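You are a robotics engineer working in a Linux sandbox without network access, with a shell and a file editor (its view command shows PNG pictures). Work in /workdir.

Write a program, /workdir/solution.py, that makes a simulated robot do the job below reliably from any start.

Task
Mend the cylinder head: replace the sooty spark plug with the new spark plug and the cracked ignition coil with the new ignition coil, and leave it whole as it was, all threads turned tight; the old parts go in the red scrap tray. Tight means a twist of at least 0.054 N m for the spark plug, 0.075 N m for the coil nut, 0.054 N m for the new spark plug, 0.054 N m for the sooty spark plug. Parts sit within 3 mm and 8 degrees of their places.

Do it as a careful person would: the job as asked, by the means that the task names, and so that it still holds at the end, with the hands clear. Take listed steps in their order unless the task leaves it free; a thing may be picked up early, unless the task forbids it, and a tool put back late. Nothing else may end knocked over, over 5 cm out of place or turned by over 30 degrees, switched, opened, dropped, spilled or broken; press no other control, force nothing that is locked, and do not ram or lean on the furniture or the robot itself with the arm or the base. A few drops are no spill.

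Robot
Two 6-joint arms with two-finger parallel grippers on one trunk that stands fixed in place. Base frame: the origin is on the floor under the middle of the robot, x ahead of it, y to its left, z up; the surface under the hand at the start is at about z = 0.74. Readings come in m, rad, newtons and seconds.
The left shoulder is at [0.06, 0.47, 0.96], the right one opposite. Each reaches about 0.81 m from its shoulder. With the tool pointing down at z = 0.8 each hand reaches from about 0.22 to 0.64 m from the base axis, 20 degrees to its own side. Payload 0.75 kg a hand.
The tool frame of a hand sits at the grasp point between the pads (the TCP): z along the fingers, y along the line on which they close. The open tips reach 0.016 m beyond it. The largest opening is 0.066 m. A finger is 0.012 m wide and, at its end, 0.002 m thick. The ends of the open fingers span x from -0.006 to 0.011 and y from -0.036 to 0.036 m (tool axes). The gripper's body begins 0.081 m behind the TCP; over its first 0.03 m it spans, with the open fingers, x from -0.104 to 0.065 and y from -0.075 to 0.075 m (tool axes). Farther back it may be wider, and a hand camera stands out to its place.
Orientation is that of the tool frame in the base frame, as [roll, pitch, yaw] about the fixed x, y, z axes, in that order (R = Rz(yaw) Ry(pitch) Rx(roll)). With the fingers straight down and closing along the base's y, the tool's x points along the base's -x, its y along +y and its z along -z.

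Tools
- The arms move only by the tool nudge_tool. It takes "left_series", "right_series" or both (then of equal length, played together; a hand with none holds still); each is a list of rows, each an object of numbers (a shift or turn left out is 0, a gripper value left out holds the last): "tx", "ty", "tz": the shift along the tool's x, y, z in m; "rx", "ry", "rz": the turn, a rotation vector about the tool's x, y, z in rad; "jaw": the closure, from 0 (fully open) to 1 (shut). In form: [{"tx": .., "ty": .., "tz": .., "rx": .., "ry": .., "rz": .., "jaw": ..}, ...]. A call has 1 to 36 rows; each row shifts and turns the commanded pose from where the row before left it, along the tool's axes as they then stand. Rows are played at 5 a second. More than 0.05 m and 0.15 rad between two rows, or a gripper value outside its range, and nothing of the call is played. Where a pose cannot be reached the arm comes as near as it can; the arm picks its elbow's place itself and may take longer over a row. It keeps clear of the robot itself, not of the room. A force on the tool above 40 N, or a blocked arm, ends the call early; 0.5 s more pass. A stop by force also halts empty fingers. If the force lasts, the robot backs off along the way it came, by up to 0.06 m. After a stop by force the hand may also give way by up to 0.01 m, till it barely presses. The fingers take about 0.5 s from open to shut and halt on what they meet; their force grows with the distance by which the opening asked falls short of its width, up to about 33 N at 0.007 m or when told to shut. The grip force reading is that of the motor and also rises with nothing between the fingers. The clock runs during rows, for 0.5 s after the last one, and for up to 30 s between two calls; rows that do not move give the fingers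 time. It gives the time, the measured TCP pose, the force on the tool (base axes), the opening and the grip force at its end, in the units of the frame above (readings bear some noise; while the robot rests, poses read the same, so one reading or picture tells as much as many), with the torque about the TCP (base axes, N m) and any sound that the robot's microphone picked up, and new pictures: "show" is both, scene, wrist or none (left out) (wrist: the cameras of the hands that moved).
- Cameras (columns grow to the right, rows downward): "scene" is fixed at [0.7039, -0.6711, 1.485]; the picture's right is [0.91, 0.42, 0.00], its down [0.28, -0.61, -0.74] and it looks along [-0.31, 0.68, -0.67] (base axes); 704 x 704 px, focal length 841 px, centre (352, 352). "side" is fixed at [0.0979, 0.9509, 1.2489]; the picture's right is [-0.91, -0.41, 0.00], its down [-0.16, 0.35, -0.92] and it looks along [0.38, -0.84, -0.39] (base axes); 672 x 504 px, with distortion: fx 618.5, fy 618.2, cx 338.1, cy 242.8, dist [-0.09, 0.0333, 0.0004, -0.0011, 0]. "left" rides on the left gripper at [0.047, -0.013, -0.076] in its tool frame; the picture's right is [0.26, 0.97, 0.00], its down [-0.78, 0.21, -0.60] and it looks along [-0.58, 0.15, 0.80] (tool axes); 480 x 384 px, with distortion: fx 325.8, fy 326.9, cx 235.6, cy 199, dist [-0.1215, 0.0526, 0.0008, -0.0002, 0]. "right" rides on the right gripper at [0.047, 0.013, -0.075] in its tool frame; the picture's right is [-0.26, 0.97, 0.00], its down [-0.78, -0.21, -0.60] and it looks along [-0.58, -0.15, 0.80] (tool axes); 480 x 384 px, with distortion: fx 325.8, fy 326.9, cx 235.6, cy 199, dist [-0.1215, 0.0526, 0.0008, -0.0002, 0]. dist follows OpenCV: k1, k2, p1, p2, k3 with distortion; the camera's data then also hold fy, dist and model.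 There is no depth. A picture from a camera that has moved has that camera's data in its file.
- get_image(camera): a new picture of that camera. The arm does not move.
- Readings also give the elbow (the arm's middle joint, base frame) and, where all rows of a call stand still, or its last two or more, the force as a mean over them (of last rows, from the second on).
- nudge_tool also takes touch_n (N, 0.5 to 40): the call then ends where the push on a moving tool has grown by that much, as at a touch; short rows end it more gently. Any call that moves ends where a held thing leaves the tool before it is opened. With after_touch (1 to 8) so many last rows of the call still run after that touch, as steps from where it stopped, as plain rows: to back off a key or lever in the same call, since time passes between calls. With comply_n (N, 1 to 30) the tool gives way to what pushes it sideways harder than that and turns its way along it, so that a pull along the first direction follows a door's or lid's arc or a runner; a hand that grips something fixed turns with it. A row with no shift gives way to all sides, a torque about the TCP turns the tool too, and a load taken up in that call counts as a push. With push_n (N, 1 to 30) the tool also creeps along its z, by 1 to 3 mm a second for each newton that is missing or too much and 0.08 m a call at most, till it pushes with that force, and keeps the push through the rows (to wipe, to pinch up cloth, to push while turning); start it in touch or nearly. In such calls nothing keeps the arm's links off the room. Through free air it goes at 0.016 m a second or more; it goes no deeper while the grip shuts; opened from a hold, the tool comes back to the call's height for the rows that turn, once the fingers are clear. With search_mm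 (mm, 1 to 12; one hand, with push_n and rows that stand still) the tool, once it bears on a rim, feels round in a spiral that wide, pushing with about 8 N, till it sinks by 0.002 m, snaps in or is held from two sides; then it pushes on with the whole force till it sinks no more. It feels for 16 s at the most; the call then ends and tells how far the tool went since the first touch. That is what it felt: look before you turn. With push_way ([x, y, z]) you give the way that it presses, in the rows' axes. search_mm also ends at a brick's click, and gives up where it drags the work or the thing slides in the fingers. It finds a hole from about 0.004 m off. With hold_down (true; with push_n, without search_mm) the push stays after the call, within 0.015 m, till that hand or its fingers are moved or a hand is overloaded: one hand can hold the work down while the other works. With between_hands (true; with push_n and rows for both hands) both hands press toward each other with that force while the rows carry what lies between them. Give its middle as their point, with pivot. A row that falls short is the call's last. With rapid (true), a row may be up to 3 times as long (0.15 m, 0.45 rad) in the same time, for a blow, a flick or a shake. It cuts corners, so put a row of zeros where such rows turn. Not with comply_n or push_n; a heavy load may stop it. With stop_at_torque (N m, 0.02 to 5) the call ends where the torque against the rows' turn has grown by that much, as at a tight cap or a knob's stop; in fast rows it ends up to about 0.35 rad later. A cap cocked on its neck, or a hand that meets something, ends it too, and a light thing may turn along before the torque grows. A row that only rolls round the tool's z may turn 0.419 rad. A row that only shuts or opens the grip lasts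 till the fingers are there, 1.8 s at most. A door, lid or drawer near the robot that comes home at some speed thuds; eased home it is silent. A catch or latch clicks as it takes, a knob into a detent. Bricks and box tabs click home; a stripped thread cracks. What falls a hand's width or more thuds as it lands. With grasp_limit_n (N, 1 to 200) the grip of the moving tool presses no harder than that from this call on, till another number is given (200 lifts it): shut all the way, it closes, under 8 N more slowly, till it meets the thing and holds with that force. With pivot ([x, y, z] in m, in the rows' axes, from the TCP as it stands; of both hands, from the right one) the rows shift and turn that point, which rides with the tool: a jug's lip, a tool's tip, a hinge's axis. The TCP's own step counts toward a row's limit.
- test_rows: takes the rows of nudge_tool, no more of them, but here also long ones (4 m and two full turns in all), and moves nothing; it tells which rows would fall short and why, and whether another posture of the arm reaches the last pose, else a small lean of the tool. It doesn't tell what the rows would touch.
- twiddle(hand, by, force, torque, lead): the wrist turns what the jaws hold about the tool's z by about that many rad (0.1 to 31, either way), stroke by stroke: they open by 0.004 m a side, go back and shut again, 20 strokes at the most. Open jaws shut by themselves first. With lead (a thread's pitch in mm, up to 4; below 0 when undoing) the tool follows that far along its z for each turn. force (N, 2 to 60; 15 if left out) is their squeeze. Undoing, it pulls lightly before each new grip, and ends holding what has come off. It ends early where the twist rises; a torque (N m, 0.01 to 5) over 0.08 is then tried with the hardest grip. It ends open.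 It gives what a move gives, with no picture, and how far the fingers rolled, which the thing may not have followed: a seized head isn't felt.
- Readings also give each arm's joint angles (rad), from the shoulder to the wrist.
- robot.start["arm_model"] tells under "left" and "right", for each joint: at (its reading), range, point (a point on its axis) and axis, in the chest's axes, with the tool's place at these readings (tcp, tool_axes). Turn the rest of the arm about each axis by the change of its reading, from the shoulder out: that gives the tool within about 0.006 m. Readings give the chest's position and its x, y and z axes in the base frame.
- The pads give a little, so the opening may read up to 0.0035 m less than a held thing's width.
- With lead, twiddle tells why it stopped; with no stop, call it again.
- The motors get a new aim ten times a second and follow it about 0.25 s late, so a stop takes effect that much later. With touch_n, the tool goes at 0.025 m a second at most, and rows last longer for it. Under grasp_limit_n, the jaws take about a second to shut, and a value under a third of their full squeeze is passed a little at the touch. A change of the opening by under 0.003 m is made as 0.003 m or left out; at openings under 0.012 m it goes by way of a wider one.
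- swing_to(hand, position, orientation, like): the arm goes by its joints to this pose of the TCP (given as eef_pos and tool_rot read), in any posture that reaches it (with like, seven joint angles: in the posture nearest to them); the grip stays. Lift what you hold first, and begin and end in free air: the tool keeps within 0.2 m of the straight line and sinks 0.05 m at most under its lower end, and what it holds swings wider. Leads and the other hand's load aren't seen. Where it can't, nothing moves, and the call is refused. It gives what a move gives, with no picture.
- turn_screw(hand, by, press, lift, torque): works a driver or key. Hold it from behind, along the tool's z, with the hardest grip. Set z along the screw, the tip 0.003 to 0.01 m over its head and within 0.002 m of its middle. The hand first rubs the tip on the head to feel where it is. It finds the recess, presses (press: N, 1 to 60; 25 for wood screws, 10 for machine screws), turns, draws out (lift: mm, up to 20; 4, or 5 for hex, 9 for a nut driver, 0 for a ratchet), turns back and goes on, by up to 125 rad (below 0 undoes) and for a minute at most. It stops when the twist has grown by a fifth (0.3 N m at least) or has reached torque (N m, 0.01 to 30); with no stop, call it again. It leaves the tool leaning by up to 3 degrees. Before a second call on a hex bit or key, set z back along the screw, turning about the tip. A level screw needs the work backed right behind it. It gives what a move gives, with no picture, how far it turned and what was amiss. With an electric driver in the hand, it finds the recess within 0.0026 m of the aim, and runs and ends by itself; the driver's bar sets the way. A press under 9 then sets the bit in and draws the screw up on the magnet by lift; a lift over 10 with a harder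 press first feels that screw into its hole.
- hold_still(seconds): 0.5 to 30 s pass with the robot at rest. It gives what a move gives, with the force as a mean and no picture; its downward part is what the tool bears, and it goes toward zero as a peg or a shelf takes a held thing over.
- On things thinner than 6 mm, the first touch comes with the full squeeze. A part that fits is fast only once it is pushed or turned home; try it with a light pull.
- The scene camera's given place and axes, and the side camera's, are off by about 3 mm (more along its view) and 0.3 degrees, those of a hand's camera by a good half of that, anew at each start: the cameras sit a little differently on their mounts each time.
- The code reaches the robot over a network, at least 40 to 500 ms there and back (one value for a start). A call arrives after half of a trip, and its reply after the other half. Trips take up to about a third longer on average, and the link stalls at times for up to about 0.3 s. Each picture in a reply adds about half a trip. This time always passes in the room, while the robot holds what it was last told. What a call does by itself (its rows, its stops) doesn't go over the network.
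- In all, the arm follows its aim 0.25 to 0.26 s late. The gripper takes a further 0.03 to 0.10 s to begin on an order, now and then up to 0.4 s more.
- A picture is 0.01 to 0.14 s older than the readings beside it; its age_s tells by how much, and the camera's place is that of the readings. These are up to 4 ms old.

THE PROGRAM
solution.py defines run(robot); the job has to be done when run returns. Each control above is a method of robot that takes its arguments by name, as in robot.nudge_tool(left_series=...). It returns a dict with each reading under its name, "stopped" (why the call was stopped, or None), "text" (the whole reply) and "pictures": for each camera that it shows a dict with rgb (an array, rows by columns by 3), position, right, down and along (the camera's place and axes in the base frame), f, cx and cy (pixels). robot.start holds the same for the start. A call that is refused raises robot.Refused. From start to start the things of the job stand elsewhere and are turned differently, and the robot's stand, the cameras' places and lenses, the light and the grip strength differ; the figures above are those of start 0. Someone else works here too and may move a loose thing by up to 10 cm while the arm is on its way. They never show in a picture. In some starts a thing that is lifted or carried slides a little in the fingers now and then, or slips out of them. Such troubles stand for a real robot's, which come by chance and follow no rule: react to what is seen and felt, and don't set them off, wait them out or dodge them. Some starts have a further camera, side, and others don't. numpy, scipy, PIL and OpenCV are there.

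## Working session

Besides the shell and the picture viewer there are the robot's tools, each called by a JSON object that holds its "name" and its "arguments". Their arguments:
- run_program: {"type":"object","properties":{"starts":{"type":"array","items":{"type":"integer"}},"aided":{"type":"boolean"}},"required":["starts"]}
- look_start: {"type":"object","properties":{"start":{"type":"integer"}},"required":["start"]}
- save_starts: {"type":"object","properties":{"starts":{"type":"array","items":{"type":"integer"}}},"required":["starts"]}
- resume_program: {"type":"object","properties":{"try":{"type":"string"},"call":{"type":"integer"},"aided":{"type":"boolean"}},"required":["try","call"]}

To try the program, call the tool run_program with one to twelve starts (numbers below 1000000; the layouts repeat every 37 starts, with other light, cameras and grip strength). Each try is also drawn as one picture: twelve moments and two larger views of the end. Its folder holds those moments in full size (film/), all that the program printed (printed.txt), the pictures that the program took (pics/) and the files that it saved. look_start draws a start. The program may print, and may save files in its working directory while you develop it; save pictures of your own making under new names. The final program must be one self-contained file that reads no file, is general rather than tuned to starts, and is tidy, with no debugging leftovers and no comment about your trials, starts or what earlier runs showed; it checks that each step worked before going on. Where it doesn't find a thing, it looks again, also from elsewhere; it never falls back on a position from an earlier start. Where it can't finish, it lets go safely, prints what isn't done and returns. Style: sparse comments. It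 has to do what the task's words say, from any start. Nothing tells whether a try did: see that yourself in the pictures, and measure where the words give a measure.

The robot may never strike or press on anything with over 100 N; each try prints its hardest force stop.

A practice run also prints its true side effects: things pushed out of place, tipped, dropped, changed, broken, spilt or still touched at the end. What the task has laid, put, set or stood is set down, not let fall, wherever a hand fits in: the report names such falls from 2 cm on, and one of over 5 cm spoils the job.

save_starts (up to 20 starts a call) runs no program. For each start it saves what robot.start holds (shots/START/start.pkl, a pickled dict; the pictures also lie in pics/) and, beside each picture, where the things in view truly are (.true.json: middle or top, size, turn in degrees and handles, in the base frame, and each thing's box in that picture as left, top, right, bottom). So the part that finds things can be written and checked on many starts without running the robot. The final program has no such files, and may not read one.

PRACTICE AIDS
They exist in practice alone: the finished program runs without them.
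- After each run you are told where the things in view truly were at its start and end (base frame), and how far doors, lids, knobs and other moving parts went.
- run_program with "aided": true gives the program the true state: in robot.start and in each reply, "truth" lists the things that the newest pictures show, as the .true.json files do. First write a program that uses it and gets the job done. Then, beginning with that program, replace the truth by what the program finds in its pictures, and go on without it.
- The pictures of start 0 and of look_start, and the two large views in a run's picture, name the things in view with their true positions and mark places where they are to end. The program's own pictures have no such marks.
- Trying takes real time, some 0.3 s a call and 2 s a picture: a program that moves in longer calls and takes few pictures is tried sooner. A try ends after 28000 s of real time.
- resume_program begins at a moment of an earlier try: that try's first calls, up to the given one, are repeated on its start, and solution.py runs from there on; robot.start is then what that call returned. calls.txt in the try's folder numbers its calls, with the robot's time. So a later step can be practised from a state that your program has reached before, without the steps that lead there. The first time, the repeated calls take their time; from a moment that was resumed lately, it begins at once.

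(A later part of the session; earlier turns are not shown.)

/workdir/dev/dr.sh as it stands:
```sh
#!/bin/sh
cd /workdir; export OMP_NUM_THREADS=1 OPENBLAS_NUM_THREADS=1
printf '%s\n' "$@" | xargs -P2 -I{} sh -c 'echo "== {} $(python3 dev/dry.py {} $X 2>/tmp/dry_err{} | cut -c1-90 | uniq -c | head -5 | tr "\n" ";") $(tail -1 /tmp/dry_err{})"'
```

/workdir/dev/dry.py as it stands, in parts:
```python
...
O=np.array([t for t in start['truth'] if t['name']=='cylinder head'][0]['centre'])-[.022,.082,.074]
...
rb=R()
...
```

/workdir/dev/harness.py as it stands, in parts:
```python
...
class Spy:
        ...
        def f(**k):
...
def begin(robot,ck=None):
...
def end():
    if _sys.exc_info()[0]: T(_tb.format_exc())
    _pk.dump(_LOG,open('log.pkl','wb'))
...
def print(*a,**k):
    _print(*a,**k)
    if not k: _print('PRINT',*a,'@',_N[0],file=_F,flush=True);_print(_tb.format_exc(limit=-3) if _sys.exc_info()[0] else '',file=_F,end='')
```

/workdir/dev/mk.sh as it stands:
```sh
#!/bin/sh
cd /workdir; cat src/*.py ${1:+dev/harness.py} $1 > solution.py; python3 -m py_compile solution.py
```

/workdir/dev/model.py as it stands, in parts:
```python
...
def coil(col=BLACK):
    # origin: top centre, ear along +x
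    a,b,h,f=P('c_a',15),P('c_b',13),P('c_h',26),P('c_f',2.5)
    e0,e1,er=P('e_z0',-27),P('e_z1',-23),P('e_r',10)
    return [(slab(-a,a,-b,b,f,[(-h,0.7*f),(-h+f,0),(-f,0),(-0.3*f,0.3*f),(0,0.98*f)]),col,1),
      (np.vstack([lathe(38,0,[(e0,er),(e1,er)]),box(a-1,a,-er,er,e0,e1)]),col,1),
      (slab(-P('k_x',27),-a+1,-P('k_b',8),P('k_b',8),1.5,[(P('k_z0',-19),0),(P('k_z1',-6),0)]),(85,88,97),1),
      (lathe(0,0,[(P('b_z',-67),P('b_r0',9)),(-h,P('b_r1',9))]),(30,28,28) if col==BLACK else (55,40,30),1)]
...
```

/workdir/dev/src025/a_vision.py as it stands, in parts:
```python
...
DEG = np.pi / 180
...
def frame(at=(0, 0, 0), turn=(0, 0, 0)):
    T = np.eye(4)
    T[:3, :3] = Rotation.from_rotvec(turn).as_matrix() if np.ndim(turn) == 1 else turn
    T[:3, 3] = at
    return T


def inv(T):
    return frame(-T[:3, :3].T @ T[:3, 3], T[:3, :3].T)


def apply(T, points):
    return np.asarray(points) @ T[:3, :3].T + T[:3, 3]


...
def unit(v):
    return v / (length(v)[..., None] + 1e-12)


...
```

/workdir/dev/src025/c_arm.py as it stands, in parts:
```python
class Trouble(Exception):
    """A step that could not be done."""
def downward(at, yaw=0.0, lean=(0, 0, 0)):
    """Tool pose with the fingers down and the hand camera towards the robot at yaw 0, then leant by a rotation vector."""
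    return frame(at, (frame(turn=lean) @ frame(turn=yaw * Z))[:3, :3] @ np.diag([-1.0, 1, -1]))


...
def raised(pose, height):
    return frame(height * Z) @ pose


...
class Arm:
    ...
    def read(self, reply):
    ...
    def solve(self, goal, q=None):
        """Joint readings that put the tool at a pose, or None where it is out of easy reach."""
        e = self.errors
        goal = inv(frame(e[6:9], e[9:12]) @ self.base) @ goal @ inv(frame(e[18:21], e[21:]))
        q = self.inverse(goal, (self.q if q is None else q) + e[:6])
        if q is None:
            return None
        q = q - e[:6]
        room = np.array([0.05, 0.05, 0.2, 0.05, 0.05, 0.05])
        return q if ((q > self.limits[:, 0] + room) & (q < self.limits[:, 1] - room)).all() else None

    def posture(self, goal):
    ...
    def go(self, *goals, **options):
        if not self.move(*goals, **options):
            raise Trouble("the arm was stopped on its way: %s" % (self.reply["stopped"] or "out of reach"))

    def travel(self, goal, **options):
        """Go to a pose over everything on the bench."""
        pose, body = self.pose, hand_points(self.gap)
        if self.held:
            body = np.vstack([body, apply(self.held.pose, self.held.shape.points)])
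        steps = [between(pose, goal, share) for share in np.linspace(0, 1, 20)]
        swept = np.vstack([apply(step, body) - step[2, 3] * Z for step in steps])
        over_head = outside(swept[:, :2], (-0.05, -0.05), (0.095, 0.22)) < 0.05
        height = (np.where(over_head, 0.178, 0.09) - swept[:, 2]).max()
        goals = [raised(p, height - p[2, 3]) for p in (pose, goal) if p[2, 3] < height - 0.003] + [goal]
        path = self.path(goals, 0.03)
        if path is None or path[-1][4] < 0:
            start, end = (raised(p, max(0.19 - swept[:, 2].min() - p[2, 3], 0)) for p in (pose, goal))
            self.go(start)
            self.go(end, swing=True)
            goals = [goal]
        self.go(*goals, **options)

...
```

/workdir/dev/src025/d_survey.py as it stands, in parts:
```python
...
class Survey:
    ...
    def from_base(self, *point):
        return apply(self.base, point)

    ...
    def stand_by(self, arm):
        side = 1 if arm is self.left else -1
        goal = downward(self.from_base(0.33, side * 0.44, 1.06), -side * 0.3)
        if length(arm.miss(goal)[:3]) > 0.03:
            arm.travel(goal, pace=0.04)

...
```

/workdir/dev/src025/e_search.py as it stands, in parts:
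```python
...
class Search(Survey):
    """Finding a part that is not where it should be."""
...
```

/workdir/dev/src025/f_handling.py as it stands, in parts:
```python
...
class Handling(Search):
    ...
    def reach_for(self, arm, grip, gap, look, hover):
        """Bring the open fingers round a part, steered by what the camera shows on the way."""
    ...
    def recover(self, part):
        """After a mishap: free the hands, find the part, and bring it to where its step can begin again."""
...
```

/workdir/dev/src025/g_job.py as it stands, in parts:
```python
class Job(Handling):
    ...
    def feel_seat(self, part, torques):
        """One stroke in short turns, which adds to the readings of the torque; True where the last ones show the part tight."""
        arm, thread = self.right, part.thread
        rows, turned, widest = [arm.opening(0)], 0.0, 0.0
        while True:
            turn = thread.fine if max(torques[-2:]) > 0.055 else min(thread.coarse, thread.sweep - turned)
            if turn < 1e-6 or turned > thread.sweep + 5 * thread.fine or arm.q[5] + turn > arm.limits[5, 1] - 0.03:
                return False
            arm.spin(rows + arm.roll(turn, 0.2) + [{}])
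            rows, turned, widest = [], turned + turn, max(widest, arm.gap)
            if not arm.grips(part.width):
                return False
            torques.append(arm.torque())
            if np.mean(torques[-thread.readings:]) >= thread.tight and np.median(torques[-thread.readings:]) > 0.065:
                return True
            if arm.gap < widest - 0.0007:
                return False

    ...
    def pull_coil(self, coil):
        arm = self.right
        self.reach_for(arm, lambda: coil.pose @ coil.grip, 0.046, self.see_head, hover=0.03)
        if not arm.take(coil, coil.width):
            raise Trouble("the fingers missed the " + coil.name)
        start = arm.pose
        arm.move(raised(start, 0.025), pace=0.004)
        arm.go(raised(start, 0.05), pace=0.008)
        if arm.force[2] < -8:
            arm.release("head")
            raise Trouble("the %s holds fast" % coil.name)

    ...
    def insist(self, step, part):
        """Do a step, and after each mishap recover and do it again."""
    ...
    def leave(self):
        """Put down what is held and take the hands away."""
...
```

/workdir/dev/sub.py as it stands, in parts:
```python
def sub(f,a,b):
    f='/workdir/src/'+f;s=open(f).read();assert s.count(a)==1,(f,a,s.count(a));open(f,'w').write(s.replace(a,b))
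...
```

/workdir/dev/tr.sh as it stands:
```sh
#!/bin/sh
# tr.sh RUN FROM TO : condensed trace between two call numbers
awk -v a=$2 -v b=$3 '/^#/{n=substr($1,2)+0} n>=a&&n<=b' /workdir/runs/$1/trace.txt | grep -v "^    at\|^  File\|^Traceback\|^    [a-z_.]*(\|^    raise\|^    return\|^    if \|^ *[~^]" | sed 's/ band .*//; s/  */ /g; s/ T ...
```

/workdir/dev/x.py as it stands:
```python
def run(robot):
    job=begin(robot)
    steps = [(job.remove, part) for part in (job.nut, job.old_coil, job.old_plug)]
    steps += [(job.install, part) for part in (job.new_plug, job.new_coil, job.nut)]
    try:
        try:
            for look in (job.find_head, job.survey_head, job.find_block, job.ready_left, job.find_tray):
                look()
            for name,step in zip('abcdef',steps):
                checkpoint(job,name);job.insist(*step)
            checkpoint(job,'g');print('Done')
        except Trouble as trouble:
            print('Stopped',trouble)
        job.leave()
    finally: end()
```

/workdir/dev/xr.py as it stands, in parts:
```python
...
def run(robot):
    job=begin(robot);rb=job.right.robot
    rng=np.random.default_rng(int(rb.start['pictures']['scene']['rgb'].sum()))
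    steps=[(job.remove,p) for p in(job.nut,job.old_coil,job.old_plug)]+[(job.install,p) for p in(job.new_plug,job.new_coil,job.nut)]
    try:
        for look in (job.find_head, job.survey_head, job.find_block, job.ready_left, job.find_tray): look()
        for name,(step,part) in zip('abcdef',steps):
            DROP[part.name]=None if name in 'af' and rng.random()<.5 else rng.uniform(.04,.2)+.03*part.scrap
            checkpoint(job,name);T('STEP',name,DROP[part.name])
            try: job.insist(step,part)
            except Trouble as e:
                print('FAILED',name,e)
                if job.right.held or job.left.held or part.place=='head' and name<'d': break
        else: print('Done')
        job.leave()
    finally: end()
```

```bash
cd /workdir && cat dev/sub.py dev/xd.py dev/xp.py; cat dev/dry_rec.py; sed -n 70,100p runs/026_start7021/calls.txt | tr '\n' ';'; sed -n 1,147p src/b_models.py | grep -n "COIL\|def \|STAND" 
```

```text
def sub(f,a,b):
    f='/workdir/src/'+f;s=open(f).read();assert s.count(a)==1,(f,a,s.count(a));open(f,'w').write(s.replace(a,b))
def cut(f,a,b,new):
    """replace from the start of a up to the start of b (None: the end)"""
    f='/workdir/src/'+f;s=open(f).read();assert s.count(a)==1,(f,a,s.count(a));i=s.index(a);j=len(s) if b is None else s.index(b,i+1);open(f,'w').write(s[:i]+new+s[j:])
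DROP={}
_send=Arm.send
def _dsend(s,rows,aim,**o):
    part=s.held
    if part and DROP.get(part.name) is not None:
        for k,row in enumerate(rows[:30]):
            DROP[part.name]-=length(np.array([row.get(t,0) for t in('tx','ty','tz')]))
            if DROP[part.name]<0:
                DROP[part.name]=None;rows=[dict(r) for r in rows[:k+2]];rows[k].update(s.opening(s.gap+0.012))
                aim=s.aim;P=s.forward(aim)[0]
                for r in rows: P=P@frame([r.get(t,0) for t in('tx','ty','tz')],[r.get(t,0) for t in('rx','ry','rz')]);aim=s.inverse(P,aim)
                rows+=[{},{},s.opening(0)];T('DROPPING',part.name,mm(s.pose_at(aim,s.errors)@part.pose));break
    return _send(s,rows,aim,**o)
Arm.send=_dsend
def true_of(reply,part):
    for t in reply.get('truth',[]):
        if t['name']==part.name and 'centre' in t:
            c=np.array(t['centre'])-_O[0]
            if not(part.name=='coil nut' and abs(c[2]-.146)<.002 and min(abs(c[1]-.06),abs(c[1]-.142))<.002): return c,t
    return None,None
def run(robot):
    job=begin(robot);rb=job.right.robot
    rng=np.random.default_rng(int(rb.start['pictures']['scene']['rgb'].sum()))
    steps=[(job.remove,p) for p in(job.nut,job.old_coil,job.old_plug)]+[(job.install,p) for p in(job.new_plug,job.new_coil,job.nut)]
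    first=rng.random()<.5
    try:
        for look in (job.find_head, job.survey_head, job.find_block, job.ready_left, job.find_tray): look()
        for name,(step,part) in zip('abcdef',steps):
            if name=='f' and first: break
            DROP[part.name]=None if name=='a' and not first else rng.uniform(.04,.36 if part.scrap else .3)
            for again in range(3):
                try: step(part);break
                except Trouble as e:
                    T('TROUBLE',e)
                    try:
                        for arm in(job.left,job.right): arm.back_off()
                        if job.right.held or job.left.held: raise Trouble('still held')
                        part.place='lost';last=part.middle*[1,1,0]+.3*Z;last-=first_hit(last,-Z,job.scene())*Z
                        c=None;k=0
                        for arm,pose in itertools.islice(job.vantages(last,.36),2):
                            job.look_from(arm,pose);checkpoint(job,f'{name}{again}_{k}{arm.side[0]}');k+=1
                            if true_of(arm.reply,part)[0] is not None: c,t=true_of(arm.reply,part)
                        if c is None: c,t=true_of(rb.get_image(camera='scene'),part)
                        T('LANDED',name,part.name,'from',last/MM,'at',None if c is None else c/MM,t)
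                        if c is None or c[2]<-.01: break
                        for arm,pose in itertools.islice(job.vantages(c,.19,.25,.31),2):
                            job.look_from(arm,pose);checkpoint(job,f'{name}{again}_{k}{arm.side[0]}');k+=1
                        if part.scrap and length(c[:2])<.012 and c[2]>.07 and t['tilt']<15:
                            job.look_from(job.right,raised(job.on_seat(part)@part.grip,.05));job.see_head();checkpoint(job,f'{name}{again}_sr')
                            part.place='head';part.pose=raised(part.seat,.006);DROP[part.name]=rng.uniform(.09,.3)
                        else: break
                    except Trouble as e: T('TROUBLE2',e);break
            if job.right.held or job.left.held: break
        job.leave()
    finally: end()
def run(robot):
    job=Job(robot);rng=np.random.default_rng(1);out=[]
    job.left.go(downward((0.3, 0.46, 1.08), -0.3), pace=0.04, swing=True)
    arm=job.right
    arm.go(downward((0.33, -0.2, 1.0)), pace=0.04, swing=True)
    n=0
    for gap in (0.024,0.06):
      arm.jaw(gap)
      for _ in range(700):
        a=rng.uniform(0,7)
        goal=downward((rng.uniform(.18,.34),rng.uniform(-.3,.1),rng.uniform(.755,.9)),rng.uniform(-np.pi,np.pi),rng.uniform(0,.8)*np.array([np.cos(a),np.sin(a),0]))
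        if not arm.reaches(goal): continue
        d=outside(apply(goal,hand_points(gap)),(-.3,-.8,.775),(.175,.8,.835)).min()
        if d>0.09 or d<-0.01: continue
        path=arm.path([raised(goal,1.0-goal[2,3])],0.03,True)
        if path is None: continue
        poses=[arm.forward(q)[0] for q in [arm.aim]+path[1:][::-4][::-1]]+[goal]
        steps=[twist(inv(p)@q) for p,q in zip(poses,poses[1:])]
        rows=[{k:float(v) for k,v in zip(("tx","ty","tz","rx","ry","rz"),s)} for s in steps]
        try: r=robot.test_rows(right_series=rows)
        except robot.Refused as e: print('refused',e);continue
        n+=1
        if n<7: print(len(rows),round(d,3),{k:v for k,v in r.items() if k!='pictures'})
        out.append((gap,goal,len(rows),r['text']))
    _pk.dump(out,open('probe.pkl','wb'));print(len(out))
# exec'd inside dry.py: recovery planning with a fake world
import time,copy
rng=np.random.default_rng(n+int(os.environ.get('SEED',0)))
def settle(part,pose,floor=0):
    if tilt(pose)<(50 if part.kind is NUT else 8)*DEG: down=-Z
    else:
        d=-pose[2,:3]
        if part.kind is PLUG: down=unit(d*[1,1,0])
        elif part.kind is NUT: down=unit(unit(d*[1,1,0])+.22*Z) if tilt(pose)<135*DEG else Z
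        else: down=max((unit(np.array(r,float)) for r in part.kind.rests),key=lambda r:r@d)
    w=pose[:3,:3]@down;ax=np.cross(w,-Z);turn=frame(turn=unit(ax)*np.arccos(np.clip(-w[2],-1,1)))@frame(turn=pose[:3,:3])
    P=frame(apply(pose,part.shape.middle))@turn@frame(-part.shape.middle)
    return raised(P,floor-apply(P,part.shape.points)[:,2].min())
STORY=[]
def locate(s,part):
    if part.kind is PLUG and not part.scrap and length(part.pose[:2,3]-s.in_block(part)[:2,3])<.01 and tilt(part.pose)<.1: part.place='block';STORY.append('block');return
    s.accept(part,settle(part,part.pose));STORY.append(f't{tilt(part.pose)/DEG:.0f}')
    pl,part.place=part.place,'lost'
    for d in ((.36,),(.19,.25,.31)):
        v=next(s.vantages(part.middle,*d),None)
        if v is None: STORY.append(f'NOVANT{d[0]}')
        else: s.look_from(*v,part)
    part.place=pl
Search.locate=locate
Search.refit=lambda s,a,p:True
pk=Handling.pick
def pick(s,arm,part,g): STORY.append(arm.side[0].upper());return pk(s,arm,part,g)
Handling.pick=pick
def run(robot):
    job=begin(robot)
    for look in (job.find_head, job.survey_head, job.find_block, job.ready_left, job.find_tray): look()
    for trial in range(int(os.environ.get('N',5))):
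        k=int(os.environ.get('P',trial%5));part=job.parts[k]
        for p in job.parts: p.place='lost'
        for p in (job.new_plug,job.new_coil)[max(k-2,0):]: p.place='block'
        for a in (job.left,job.right): a.held=None
        while True:
            pose=frame((rng.uniform(-.17,.1),rng.uniform(-.2,.28) if part.scrap else rng.uniform(-.3,.05),0),rng.uniform(0,7)*Z)@resting(part.kind.rests[rng.integers(len(part.kind.rests))])@frame(-part.shape.middle)
            pose=raised(pose,-apply(pose,part.shape.points)[:,2].min());pts=apply(pose,part.shape.points)
            if job.to_base(pts)[:,0].min()>.2 and min(sh.distance(apply(inv(at),pts)).min() for sh,at in job.scene())>.003: break
        gap=min(sh.distance(apply(inv(at),pts)).min() for sh,at in job.scene()[:3])
        part.pose=pose;STORY[:]=[];t=time.process_time();t0=rb.r['time_s']
        try:
            job.recover(part)
            if not part.scrap: job.pick(job.right,part,from_above(part));job.right.held=None
            res='ok'
        except Trouble as e:
            import traceback;res=(str([(f.name,f.lineno) for f in traceback.extract_tb(e.__traceback__) if f.name=='travel']) if 'reach' in str(e) else '')+'FAIL '+str(e)[-32:]+' '+'>'.join(f.name for f in traceback.extract_tb(e.__traceback__)[1:])[-60:]
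        print(n,part.name[:9],job.to_base(apply(pose,part.shape.middle))[:2].round(2).tolist(),f'gap{gap*1e3:.0f}',*STORY,res,f'cpu{time.process_time()-t:.0f} sim{rb.r["time_s"]-t0:.0f}')
70 226.5 s nudge_tool;71 227.9 s nudge_tool;72 230.7 s nudge_tool;73 236.0 s nudge_tool;74 238.2 s nudge_tool;75 240.0 s nudge_tool;76 242.4 s nudge_tool;77 244.1 s nudge_tool;78 245.9 s nudge_tool;79 247.3 s nudge_tool;80 250.3 s nudge_tool;81 252.7 s nudge_tool;82 255.1 s nudge_tool;83 256.6 s nudge_tool;84 259.0 s nudge_tool;85 260.3 s nudge_tool;86 262.9 s nudge_tool;87 264.8 s nudge_tool;88 267.0 s nudge_tool;89 275.8 s nudge_tool;90 285.5 s nudge_tool;91 293.5 s nudge_tool;92 310.0 s nudge_tool;93 312.3 s nudge_tool;94 314.9 s nudge_tool;95 316.6 s nudge_tool;96 318.4 s nudge_tool;97 320.2 s nudge_tool;98 323.2 s nudge_tool;99 325.5 s nudge_tool;100 326.8 s nudge_tool;3:def ring(x, y, z, radius, sides=20, phase=0):
8:def lathe(x, y, profile, sides=20, phase=0):
12:def rod(x, y, z0, z1, radius, sides=20, phase=0):
16:def box(x0, x1, y0, y1, z0, z1):
20:def slab(x0, x1, y0, y1, z0, z1, radius, fillet=0):
29:def placed(solids, pose):
38:COIL_SEAT = frame((0, 0, 164 * MM), EAR_ANGLE * Z)
39:NUT_SEAT = COIL_SEAT @ frame(EAR)
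42:COIL_IN_BLOCK = frame((0, -28 * MM, 72 * MM), EAR_ANGLE * Z)
50:def coil_solids(new=True):
60:def nut_solids(sides=6):
67:def plug_solids(new=True):
77:def head_solids():
99:            solids += placed(coil_solids(), shift @ COIL_SEAT) + placed(nut_solids(20), shift @ NUT_SEAT)
104:def block_solids():
109:def tray_solids():
115:def backdrop_solids():
123:STAND = Shape([(box(-300, 175, -800, 800, 775, 835), BLACK, 0)])
126:def finger_solids(gap):
135:def hand_solids(gap):
141:def hand_points(gap):
```

```bash
cd /workdir && cat > dev/dry_lean.py <<'E'
# exec'd inside dry.py: a coil that has fallen back on the plug, leaning
import time,traceback
rng=np.random.default_rng(n)
def locate(s,part): raise Trouble('no search here')
Search.locate=locate
def run(robot):
    job=begin(robot)
    for look in (job.find_head, job.survey_head, job.find_block, job.ready_left, job.find_tray): look()
    job.nut.place='lost';out=[]
    q0={h:rb.q[h].copy() for h in rb.q}
    import copy
    for trial in range(10):
        old=trial%2==0;part=job.old_coil if old else job.new_coil
        job.old_coil.place=job.new_coil.place='lost'
        a=35*DEG+trial//2*72*DEG+rng.normal()*.2;lean=rng.uniform(7,15)*DEG
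        foot=frame(apply(part.seat,part.foot)+.007*Z)
        part.pose=foot@frame(turn=lean*np.array([-np.sin(a),np.cos(a),0]))@frame(turn=rng.normal()*.25*Z)@inv(foot)@raised(part.seat,.007);part.place='head'
        rb.w=.03
        try: (job.remove if old else job.install)(part);res='ok'
        except Trouble as e: res='FAIL:'+'>'.join(f.name for f in traceback.extract_tb(e.__traceback__)[2:-2])
        out.append(f"{'on'[not old]}{a/DEG:.0f}/{lean/DEG:.0f}:{res}" if res!='ok' else '.')
        for arm in(job.left,job.right):
            arm.held=None
            try: job.stand_by(arm)
            except Trouble: arm.go(downward(job.from_base(.33,.3*(1 if arm is job.left else -1),1.05)),swing=True)
    print(n,O[:2].round(2),*out)
E
cat > dev/ln.sh <<'E'
#!/bin/sh
cd /workdir; export OMP_NUM_THREADS=1 OPENBLAS_NUM_THREADS=1
printf '%s\n' "$@" | xargs -P2 -I{} sh -c 'python3 dev/dry.py {} /workdir/dev/dry_lean.py 2>/tmp/dry_err{} | grep -v ^time; tail -3 /tmp/dry_err{}'
E
sh dev/mk.sh dev/x.py; ls shots | tr '\n' ' '; time sh dev/ln.sh 28 26 20 23
```

```text
0 1 10 105 11 12 13 14 15 16 17 18 19 2 20 21 22 23 24 25 26 27 28 29 3 30 31 32 33 34 35 36 4 5 6 7 8 9 28 [ 0.5 -0.1] o21/14:FAIL:take_out>pull_coil>reach_for>travel>go n29/7:FAIL:take_out>pull_coil>go o107/15:FAIL:hand_over>travel>go . . . . . o331/13:FAIL:hand_over>travel>go .
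26 [ 0.5 -0.2] . . . . . . . . . .
20 [ 0.4 -0.1] . . . . . . . . . .
23 [ 0.5 -0.1] o41/12:FAIL:take_out>pull_coil>reach_for>travel>go n8/12:FAIL:take_out>pull_coil>reach_for>travel>go . . . . . . . .
real	0m39.015s
user	1m9.733s
sys	0m1.651s
```

```bash
cd /workdir && python3 - <<'E'
exec(open('dev/sub.py').read())
sub('c_arm.py','''        return q if ((q > self.limits[:, 0] + room) & (q < self.limits[:, 1] - room)).all() else None
''','''        low, high = np.minimum(self.limits[:, 0] + room, self.q - 0.02), np.maximum(self.limits[:, 1] - room, self.q + 0.02)
        return q if ((q > low) & (q < high)).all() else None
''')
sub('c_arm.py','''    def travel(self, goal, **options):
''','''    def over(self, pose, height):
        """A pose raised to a height, with the fingers leant outwards by as much as the arm's reach asks."""
        pose = raised(pose, max(height - pose[2, 3], 0))
        across = unit(np.cross(pose[:3, 3] - apply(self.base, self.pivots[0]), Z))
        leant = (frame(pose[:3, 3], lean * DEG * across) @ frame(turn=pose[:3, :3]) for lean in range(0, 31, 5))
        return next((option for option in leant if self.solve(option, self.USUAL) is not None), pose)

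    def travel(self, goal, **options):
''')
sub('c_arm.py','''            start, end = (raised(p, max(0.19 - swept[:, 2].min() - p[2, 3], 0)) for p in (pose, goal))
''','''            start, end = (self.over(p, 0.19 - swept[:, 2].min()) for p in (pose, goal))
''')
sub('g_job.py','''        self.reach_for(arm, lambda: coil.pose @ coil.grip, 0.046, self.see_head, hover=0.03)
''','''        # A loose coil may lean farther than the arm can.
        grips = [coil.pose @ coil.grip @ frame(turn=swing * DEG * Y) for swing in (0, 5, -5, 10, -10, 15, -15)]
        grip = next(filter(arm.reaches, grips), grips[0])
        self.reach_for(arm, lambda: grip, 0.046, self.see_head, hover=0.03)
''')
sub('g_job.py','arm.limits[5, 1] - 0.03','arm.limits[5, 1] - 0.08')
E
sh dev/mk.sh dev/x.py; time sh dev/ln.sh $(seq 0 36)
```

```text
0 [ 0.4 -0.1] . . . . . . . . . .
1 [ 0.4 -0.1] . . . . . . . . . .
2 [ 0.4 -0.1] . . . . . . . . . .
3 [ 0.4 -0.1] . . . . . . . . . .
4 [ 0.4 -0.1] . . . . . . . . . .
6 [ 0.4 -0.2] . . . . . . . . . .
5 [ 0.4 -0.1] . . . . . . . . . .
7 [ 0.4 -0.1] . . . . . . . . . .
8 [ 0.4 -0. ] . . . . . . . . . .
9 [ 0.4 -0.1] . . . . . . . . . .
11 [ 0.4 -0.2] . . . . . . . . . .
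10 [ 0.4 -0.2] . . . . . . . . . .
12 [ 0.4 -0.1] . . . . . . . . . .
13 [ 0.4 -0.1] . . . . . . . . . .
14 [ 0.4 -0.1] . . . . . . . . . .
15 [ 0.4 -0.1] . . . . . . . . . .
16 [ 0.4 -0.1] . . . . . . . . . .
17 [ 0.4 -0.1] . . . . . . . . . .
18 [ 0.4 -0.1] . . . . . . . . . .
19 [ 0.4 -0.1] . . . . . . . . . .
20 [ 0.4 -0.1] . . . . . . . . . .
21 [ 0.4 -0.1] . . . . . . . . . .
22 [ 0.4 -0.2] . . . . . . . . . .
23 [ 0.5 -0.1] . . . . . . . . . .
25 [ 0.4 -0.1] . . . . . . . . . .
24 [ 0.4 -0.1] . . . . . . . . . .
27 [ 0.4 -0.1] . . . . . . . . . .
26 [ 0.5 -0.2] . . . . . . . . . .
29 [ 0.4 -0.1] . . . . . . . . . .
28 [ 0.5 -0.1] . . . . . . . . . .
31 [ 0.4 -0.1] . . . . . . . . . .
30 [ 0.4 -0.1] . . . . . . . . . .
33 [ 0.4 -0.1] . . . . . . . . . .
32 [ 0.4 -0.2] . . . . . . . . . .
34 [ 0.5 -0.1] . . . . . . . . . .
35 [ 0.4 -0.2] . . . . . . . . . .
36 [ 0.4 -0.1] . . . . . . . . . .
real	6m58.726s
user	13m5.422s
sys	0m16.807s
```

```bash
cd /workdir && cat > dev/xs.py <<'E'
def run(robot):
    job=begin(robot,'027_start7021/ck_b.pkl')
    for arm in (job.left,job.right):
        arm.read(robot.start);arm.aim=arm.q;arm.band_cov[:,0,0]+=4*arm.SCATTER**2
    job.nut.pose=frame(job.from_base(.465,-.431,0)*[1,1,0])@frame(turn=job.nut.pose[:3,:3])
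    job.old_coil.place='lost';job.old_coil.pose=raised(job.old_coil.seat,.04)
    try:
        try:
            job.recover(job.old_coil)
            job.insist(job.remove,job.old_coil);print('Done coil')
        except Trouble as trouble: print('Stopped',trouble)
        job.leave()
    finally: end()
E
sh dev/mk.sh dev/xs.py
```

```text
(no output)
```

{"name": "resume_program", "arguments": {"try": "026_start7021", "call": 89, "aided": true}}

```text
start 7021: the program ran to its end; ended at 412 s after 44 calls; force stops 0; side effects: none; picture: runs/028_start7021/film.png
truly, at the start (base frame, m): cylinder head middle [0.505, -0.055, 0.814], turned -90.0 degrees; spark plug middle [0.483, 0.027, 0.834], turned -90.0 degrees; ignition coil middle [0.478, 0.024, 0.871], turned -90.0 degrees; coil nut middle [0.452, 0.005, 0.886], turned -90.0 degrees; spark plug middle [0.483, -0.055, 0.834], turned -90.0 degrees; ignition coil middle [0.478, -0.058, 0.871], turned -90.0 degrees; coil nut middle [0.452, -0.077, 0.886], turned -90.0 degrees; new spark plug middle [0.412, -0.259, 0.781], turned -66.0 degrees; new ignition coil middle [0.434, -0.322, 0.778], turned -66.0 degrees; coil nut middle [0.452, -0.159, 0.886], turned -90.0 degrees; sooty spark plug middle [0.483, -0.137, 0.834], turned -90.0 degrees; cracked ignition coil middle [0.478, -0.14, 0.871], turned -90.0 degrees; red scrap tray top [0.44, 0.225, 0.744], turned -90.0 degrees; red scrap tray middle [0.44, 0.225, 0.755], turned -90.0 degrees; spares block middle [0.426, -0.292, 0.754], turned -66.0 degrees
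truly, at the end (base frame, m): cylinder head middle [0.505, -0.055, 0.814], turned -90.0 degrees; spark plug middle [0.483, 0.027, 0.834], turned -90.0 degrees; ignition coil middle [0.478, 0.024, 0.871], turned -90.0 degrees; coil nut middle [0.452, 0.005, 0.886], turned -90.0 degrees; spark plug middle [0.483, -0.055, 0.834], turned -90.0 degrees; ignition coil middle [0.478, -0.058, 0.871], turned -90.0 degrees; coil nut middle [0.452, -0.077, 0.886], turned -90.0 degrees; new spark plug middle [0.412, -0.259, 0.781], turned -66.0 degrees; new ignition coil middle [0.434, -0.322, 0.778], turned -66.0 degrees; coil nut middle [0.465, -0.431, 0.745], turned 64.0 degrees; sooty spark plug middle [0.483, -0.137, 0.834], turned -88.0 degrees; cracked ignition coil middle [0.443, 0.264, 0.76], turned -119.0 degrees; red scrap tray top [0.44, 0.225, 0.744], turned -90.0 degrees; spares block middle [0.426, -0.292, 0.754], turned -66.0 degrees; red scrap tray middle [0.44, 0.225, 0.755], turned -90.0 degrees
Done coil
```

```bash
cd /workdir && sh dev/tr.sh 028_start7021 0 999 200 | head -40
```

```text
#74 277s L recover g66.0 F[1 0 0] CH<22,82,74 y-90 t0> NSP<-71,-122,41 y-66 t0> NIC<-49,-185,38 y-66 t0> CN<-18,-294,5 y64 t0> SSP<0,0,94 y-88 t0> CIC<-1,-2,138 y-88 t8> SB<-57,-155,14 y-66 t0> RST<-4
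#75 280s L recover g66.0 F[ 0 0 -2]
#76 281s R recover g66.0 F[-1 -1 0]
#77 283s R recover g66.0 F[0 1 1]
#78 287s L stand_by g66.0 F[ 0 0 -1]
#79 291s R look_from g66.0 F[2 2 1] L<268,277,133 y-87 t0> | fit60 n919 q0.65 | fit17 n47 q0.49 | footprint [91.1 -3.4 0. ] 40 0.55 | fit17 n255 q0.17 | fit17 n251 q0.17
#80 301s R look_from g66.0 F[2 1 0] | fit60 n818 q0.63 | fit17 n19 q1.00 | footprint [11.5 75.6 0. ] -65 0.53 | fit17 n269 q0.16 | fit17 n275 q0.20 | fit_from2 cracked i [[ -3. -4.5 138.8] t7 q0.89 n2
#81 321s R reach_for g45.9 F[-3 -1 -1] | fit65 n809 q0.77
#82 324s R reach_for g45.9 F[0 1 1] | trim 1 miss [0.8 0.2 1.5] 0.2
#83 326s R reach_for g45.9 F[-3 -3 -1] | trim 0 miss [-0.3 -0.2 0.5] 0.1
#84 328s R pull_coil g29.2 F[-4 -2 0] CIC<-1,-2,139 y-88 t8>
#85 331s R pull_coil g29.2 F[4 1 0] CIC<-1,-2,160 y-88 t8>
#86 334s R pull_coil g29.2 F[ 3 3 -1] CIC<-1,-2,188 y-88 t8>
#87 337s R hand_over g29.2 F[2 4 0] CIC<-197,-1,217 y-125 t5> | fit5 n263 q0.83 | in hand [ 1.6 -0.2 -1.8] [-6. -0.3] by [-0.9 0.3 -3.6 -0.3 -1.2 -0.1] seen
#88 342s R hand_over g29.2 F[ 0 0 -2] CIC<-191,127,237 y-132 t45> | fit5 n257 q0.70 | in hand [ 1.7 -0.2 -1.8] [-5.9 -0.2] by [ 0.1 -0. 0. 0.1 0.2 0. ] seen
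#89 346s L hand_over g66.0 F[ 1 -2 0] CIC<-191,127,238 y-132 t45>
#90 348s L hand_over g66.0 F[ 1 -2 1] | fit13 n527 q0.44
#91 352s L hand_over g66.0 F[1 0 1] CIC<-191,128,238 y-132 t45>
#92 354s L hand_over g66.0 F[ 1 -2 1]
#93 355s L hand_over g66.0 F[ 0 -1 0]
#94 357s L hand_over g66.0 F[-1 0 0] CIC<-191,128,239 y-132 t45> | trim 3 miss [ 1.1 1.4 -1.3] 1.0
#95 359s L hand_over g19.4 F[0 0 0] CIC<-190,127,239 y-132 t45>
#96 360s R hand_over g45.2 F[ 0 0 -1] CIC<-190,128,239 y-133 t45>
#97 362s R hand_over g45.2 F[1 1 1] CIC<-190,127,239 y-133 t45>
#98 366s L find_tray g19.4 F[0 0 0] CIC<-82,395,215 y-145 t93> | footprint [-45.5 363.8 0. ] 0 0.77
#99 370s L put_down g19.4 F[-1 0 0] CIC<-42,402,111 y-124 t93> | footprint [-45.5 363.8 0. ] 0 0.54 | fit5 n214 q0.51 | fit5 n217 q0.44 | fit5 n205 q0.30 | fit5 n204 q0.10 | fit5 n202 q0.16 | fit5 n19
#100 375s L put_down g19.4 F[-1 1 0] CIC<-42,401,54 y-123 t93>
#101 378s L put_down g19.4 F[0 0 0] CIC<-44,403,31 y-123 t93>
#102 380s L put_down g19.4 F[-2 1 0] CIC<-44,402,28 y-123 t93>
#103 382s L put_down g19.4 F[-2 1 0] CIC<-44,403,25 y-123 t93>
#104 384s L put_down g19.4 F[-1 1 0] CIC<-43,402,22 y-123 t93>
#105 386s L put_down g19.4 F[0 0 1] CIC<-42,401,21 y-122 t92>
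#106 388s L put_down g19.4 F[-1 1 4] CIC<-42,401,20 y-120 t91>
#107 390s L put_down g19.4 F[-3 2 8] CIC<-41,402,19 y-116 t88> | lowered -4.9
#108 391s L put_down g19.4 F[ 0 -2 2]
#109 392s L put_down g35.4 F[ 1 -1 0] CIC<-40,401,20 y-119 t90>
#110 395s L put_down g35.4 F[ 2 -2 -1]
#111 399s L stand_by g35.4 F[1 0 0] |PRINT Done coil @ 111
#112 400s L leave g43.5 F[1 0 0]
```

```bash
cd /workdir && for d in runs/*/; do f=$d/trace.txt; [ -f $f ] || continue; grep -q DROPPING $f && continue; grep -n "PRINT Mishap: .*slipped" $f | while IFS=: read n rest; do echo "$(basename $d) $(echo $rest | cut -c14-60) :: $(head -n $n $f | grep '^#' | tail -1 | cut -c1-170)"; done; done | tail -24; X= ; time sh dev/mk.sh dev/x.py; sh dev/dr.sh 0 8 23 26 28 34
```

```text
015_start100  the coil nut slipped out of the fingers @ 230 :: #230 604s R carry_over  19r g0.0 F[ 0  0 -2] T-0.03 heard: thud stopped in row 5 (right hand): the held thing left the tool; the commanded pose is now the CN<-26,-181,5 y
015_start111  the new ignition coil slipped out of the finge :: #205 519s R carry_over  18r g0.0 F[-3 -2  0] T0.0 heard: thud stopped in row 14 (right hand): the held thing left the tool; the commanded pose is now th NIC<-15,-220,42 y
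022_start606  the new spark plug slipped out of the fingers  :: #169 448s R pick  9r g0.0 F[ 0 -1 -2] T0.03 stopped in row 7 (right hand): the held thing left the tool; the commanded pose is now the NSP<40,-138,41 y-57 t2>
023_start620  the coil nut slipped out of the fingers @ 63 :: #63 203s R put_down  11r g0.0 F[0 1 1] T-0.01 heard: thud stopped in row 8 (right hand): the held thing left the tool; the commanded pose is now the CN<-202,-132,5 y102 t
024_start625  the coil nut slipped out of the fingers @ 66 :: #66 214s R put_down  9r g0.0 F[0 0 1] T0.0 stopped in row 9 (right hand): the held thing left the tool; the commanded pose is now the CN<27,-232,5 y80 t0>
024_start630  the new spark plug slipped out of the fingers  :: #157 410s R carry_over  20r g0.0 F[ 1  0 -2] T0.0 stopped in row 5 (right hand): the held thing left the tool; the commanded pose is now the NSP<53,-175,41 y-139 t9>
027_start7021  the coil nut slipped out of the fingers @ 65 :: #65 226s R put_down  9r g0.0 F[-1  0  1] T0.01 stopped in row 5 (right hand): the held thing left the tool; the commanded pose is now the CN<-23,-298,5 y65 t0>
== 8       1 Done;      1 time 501.3999999999881; 
== 0       1 Done;      1 time 497.7999999999882; 
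== 23       1 Done;      1 time 494.7999999999884; 
== 26       1 Done;      1 time 494.1999999999884; 
== 34       1 Done;      1 time 497.39999999998827; 
== 28       1 Done;      1 time 497.79999999998824; 
real	0m0.201s
user	0m0.148s
sys	0m0.043s
```

```bash
cd /workdir && sed 's/rng.uniform(.04,.2)+.03\*part.scrap/rng.uniform(.035,.075)+.012*bool(part.scrap and part.thread)/' dev/xr.py > dev/xe.py && grep -n "rng.uniform" dev/xe.py && sh dev/mk.sh dev/xe.py
```

```text
28:            DROP[part.name]=None if name in 'af' and rng.random()<.5 else rng.uniform(.035,.075)+.012*bool(part.scrap and part.thread)
```

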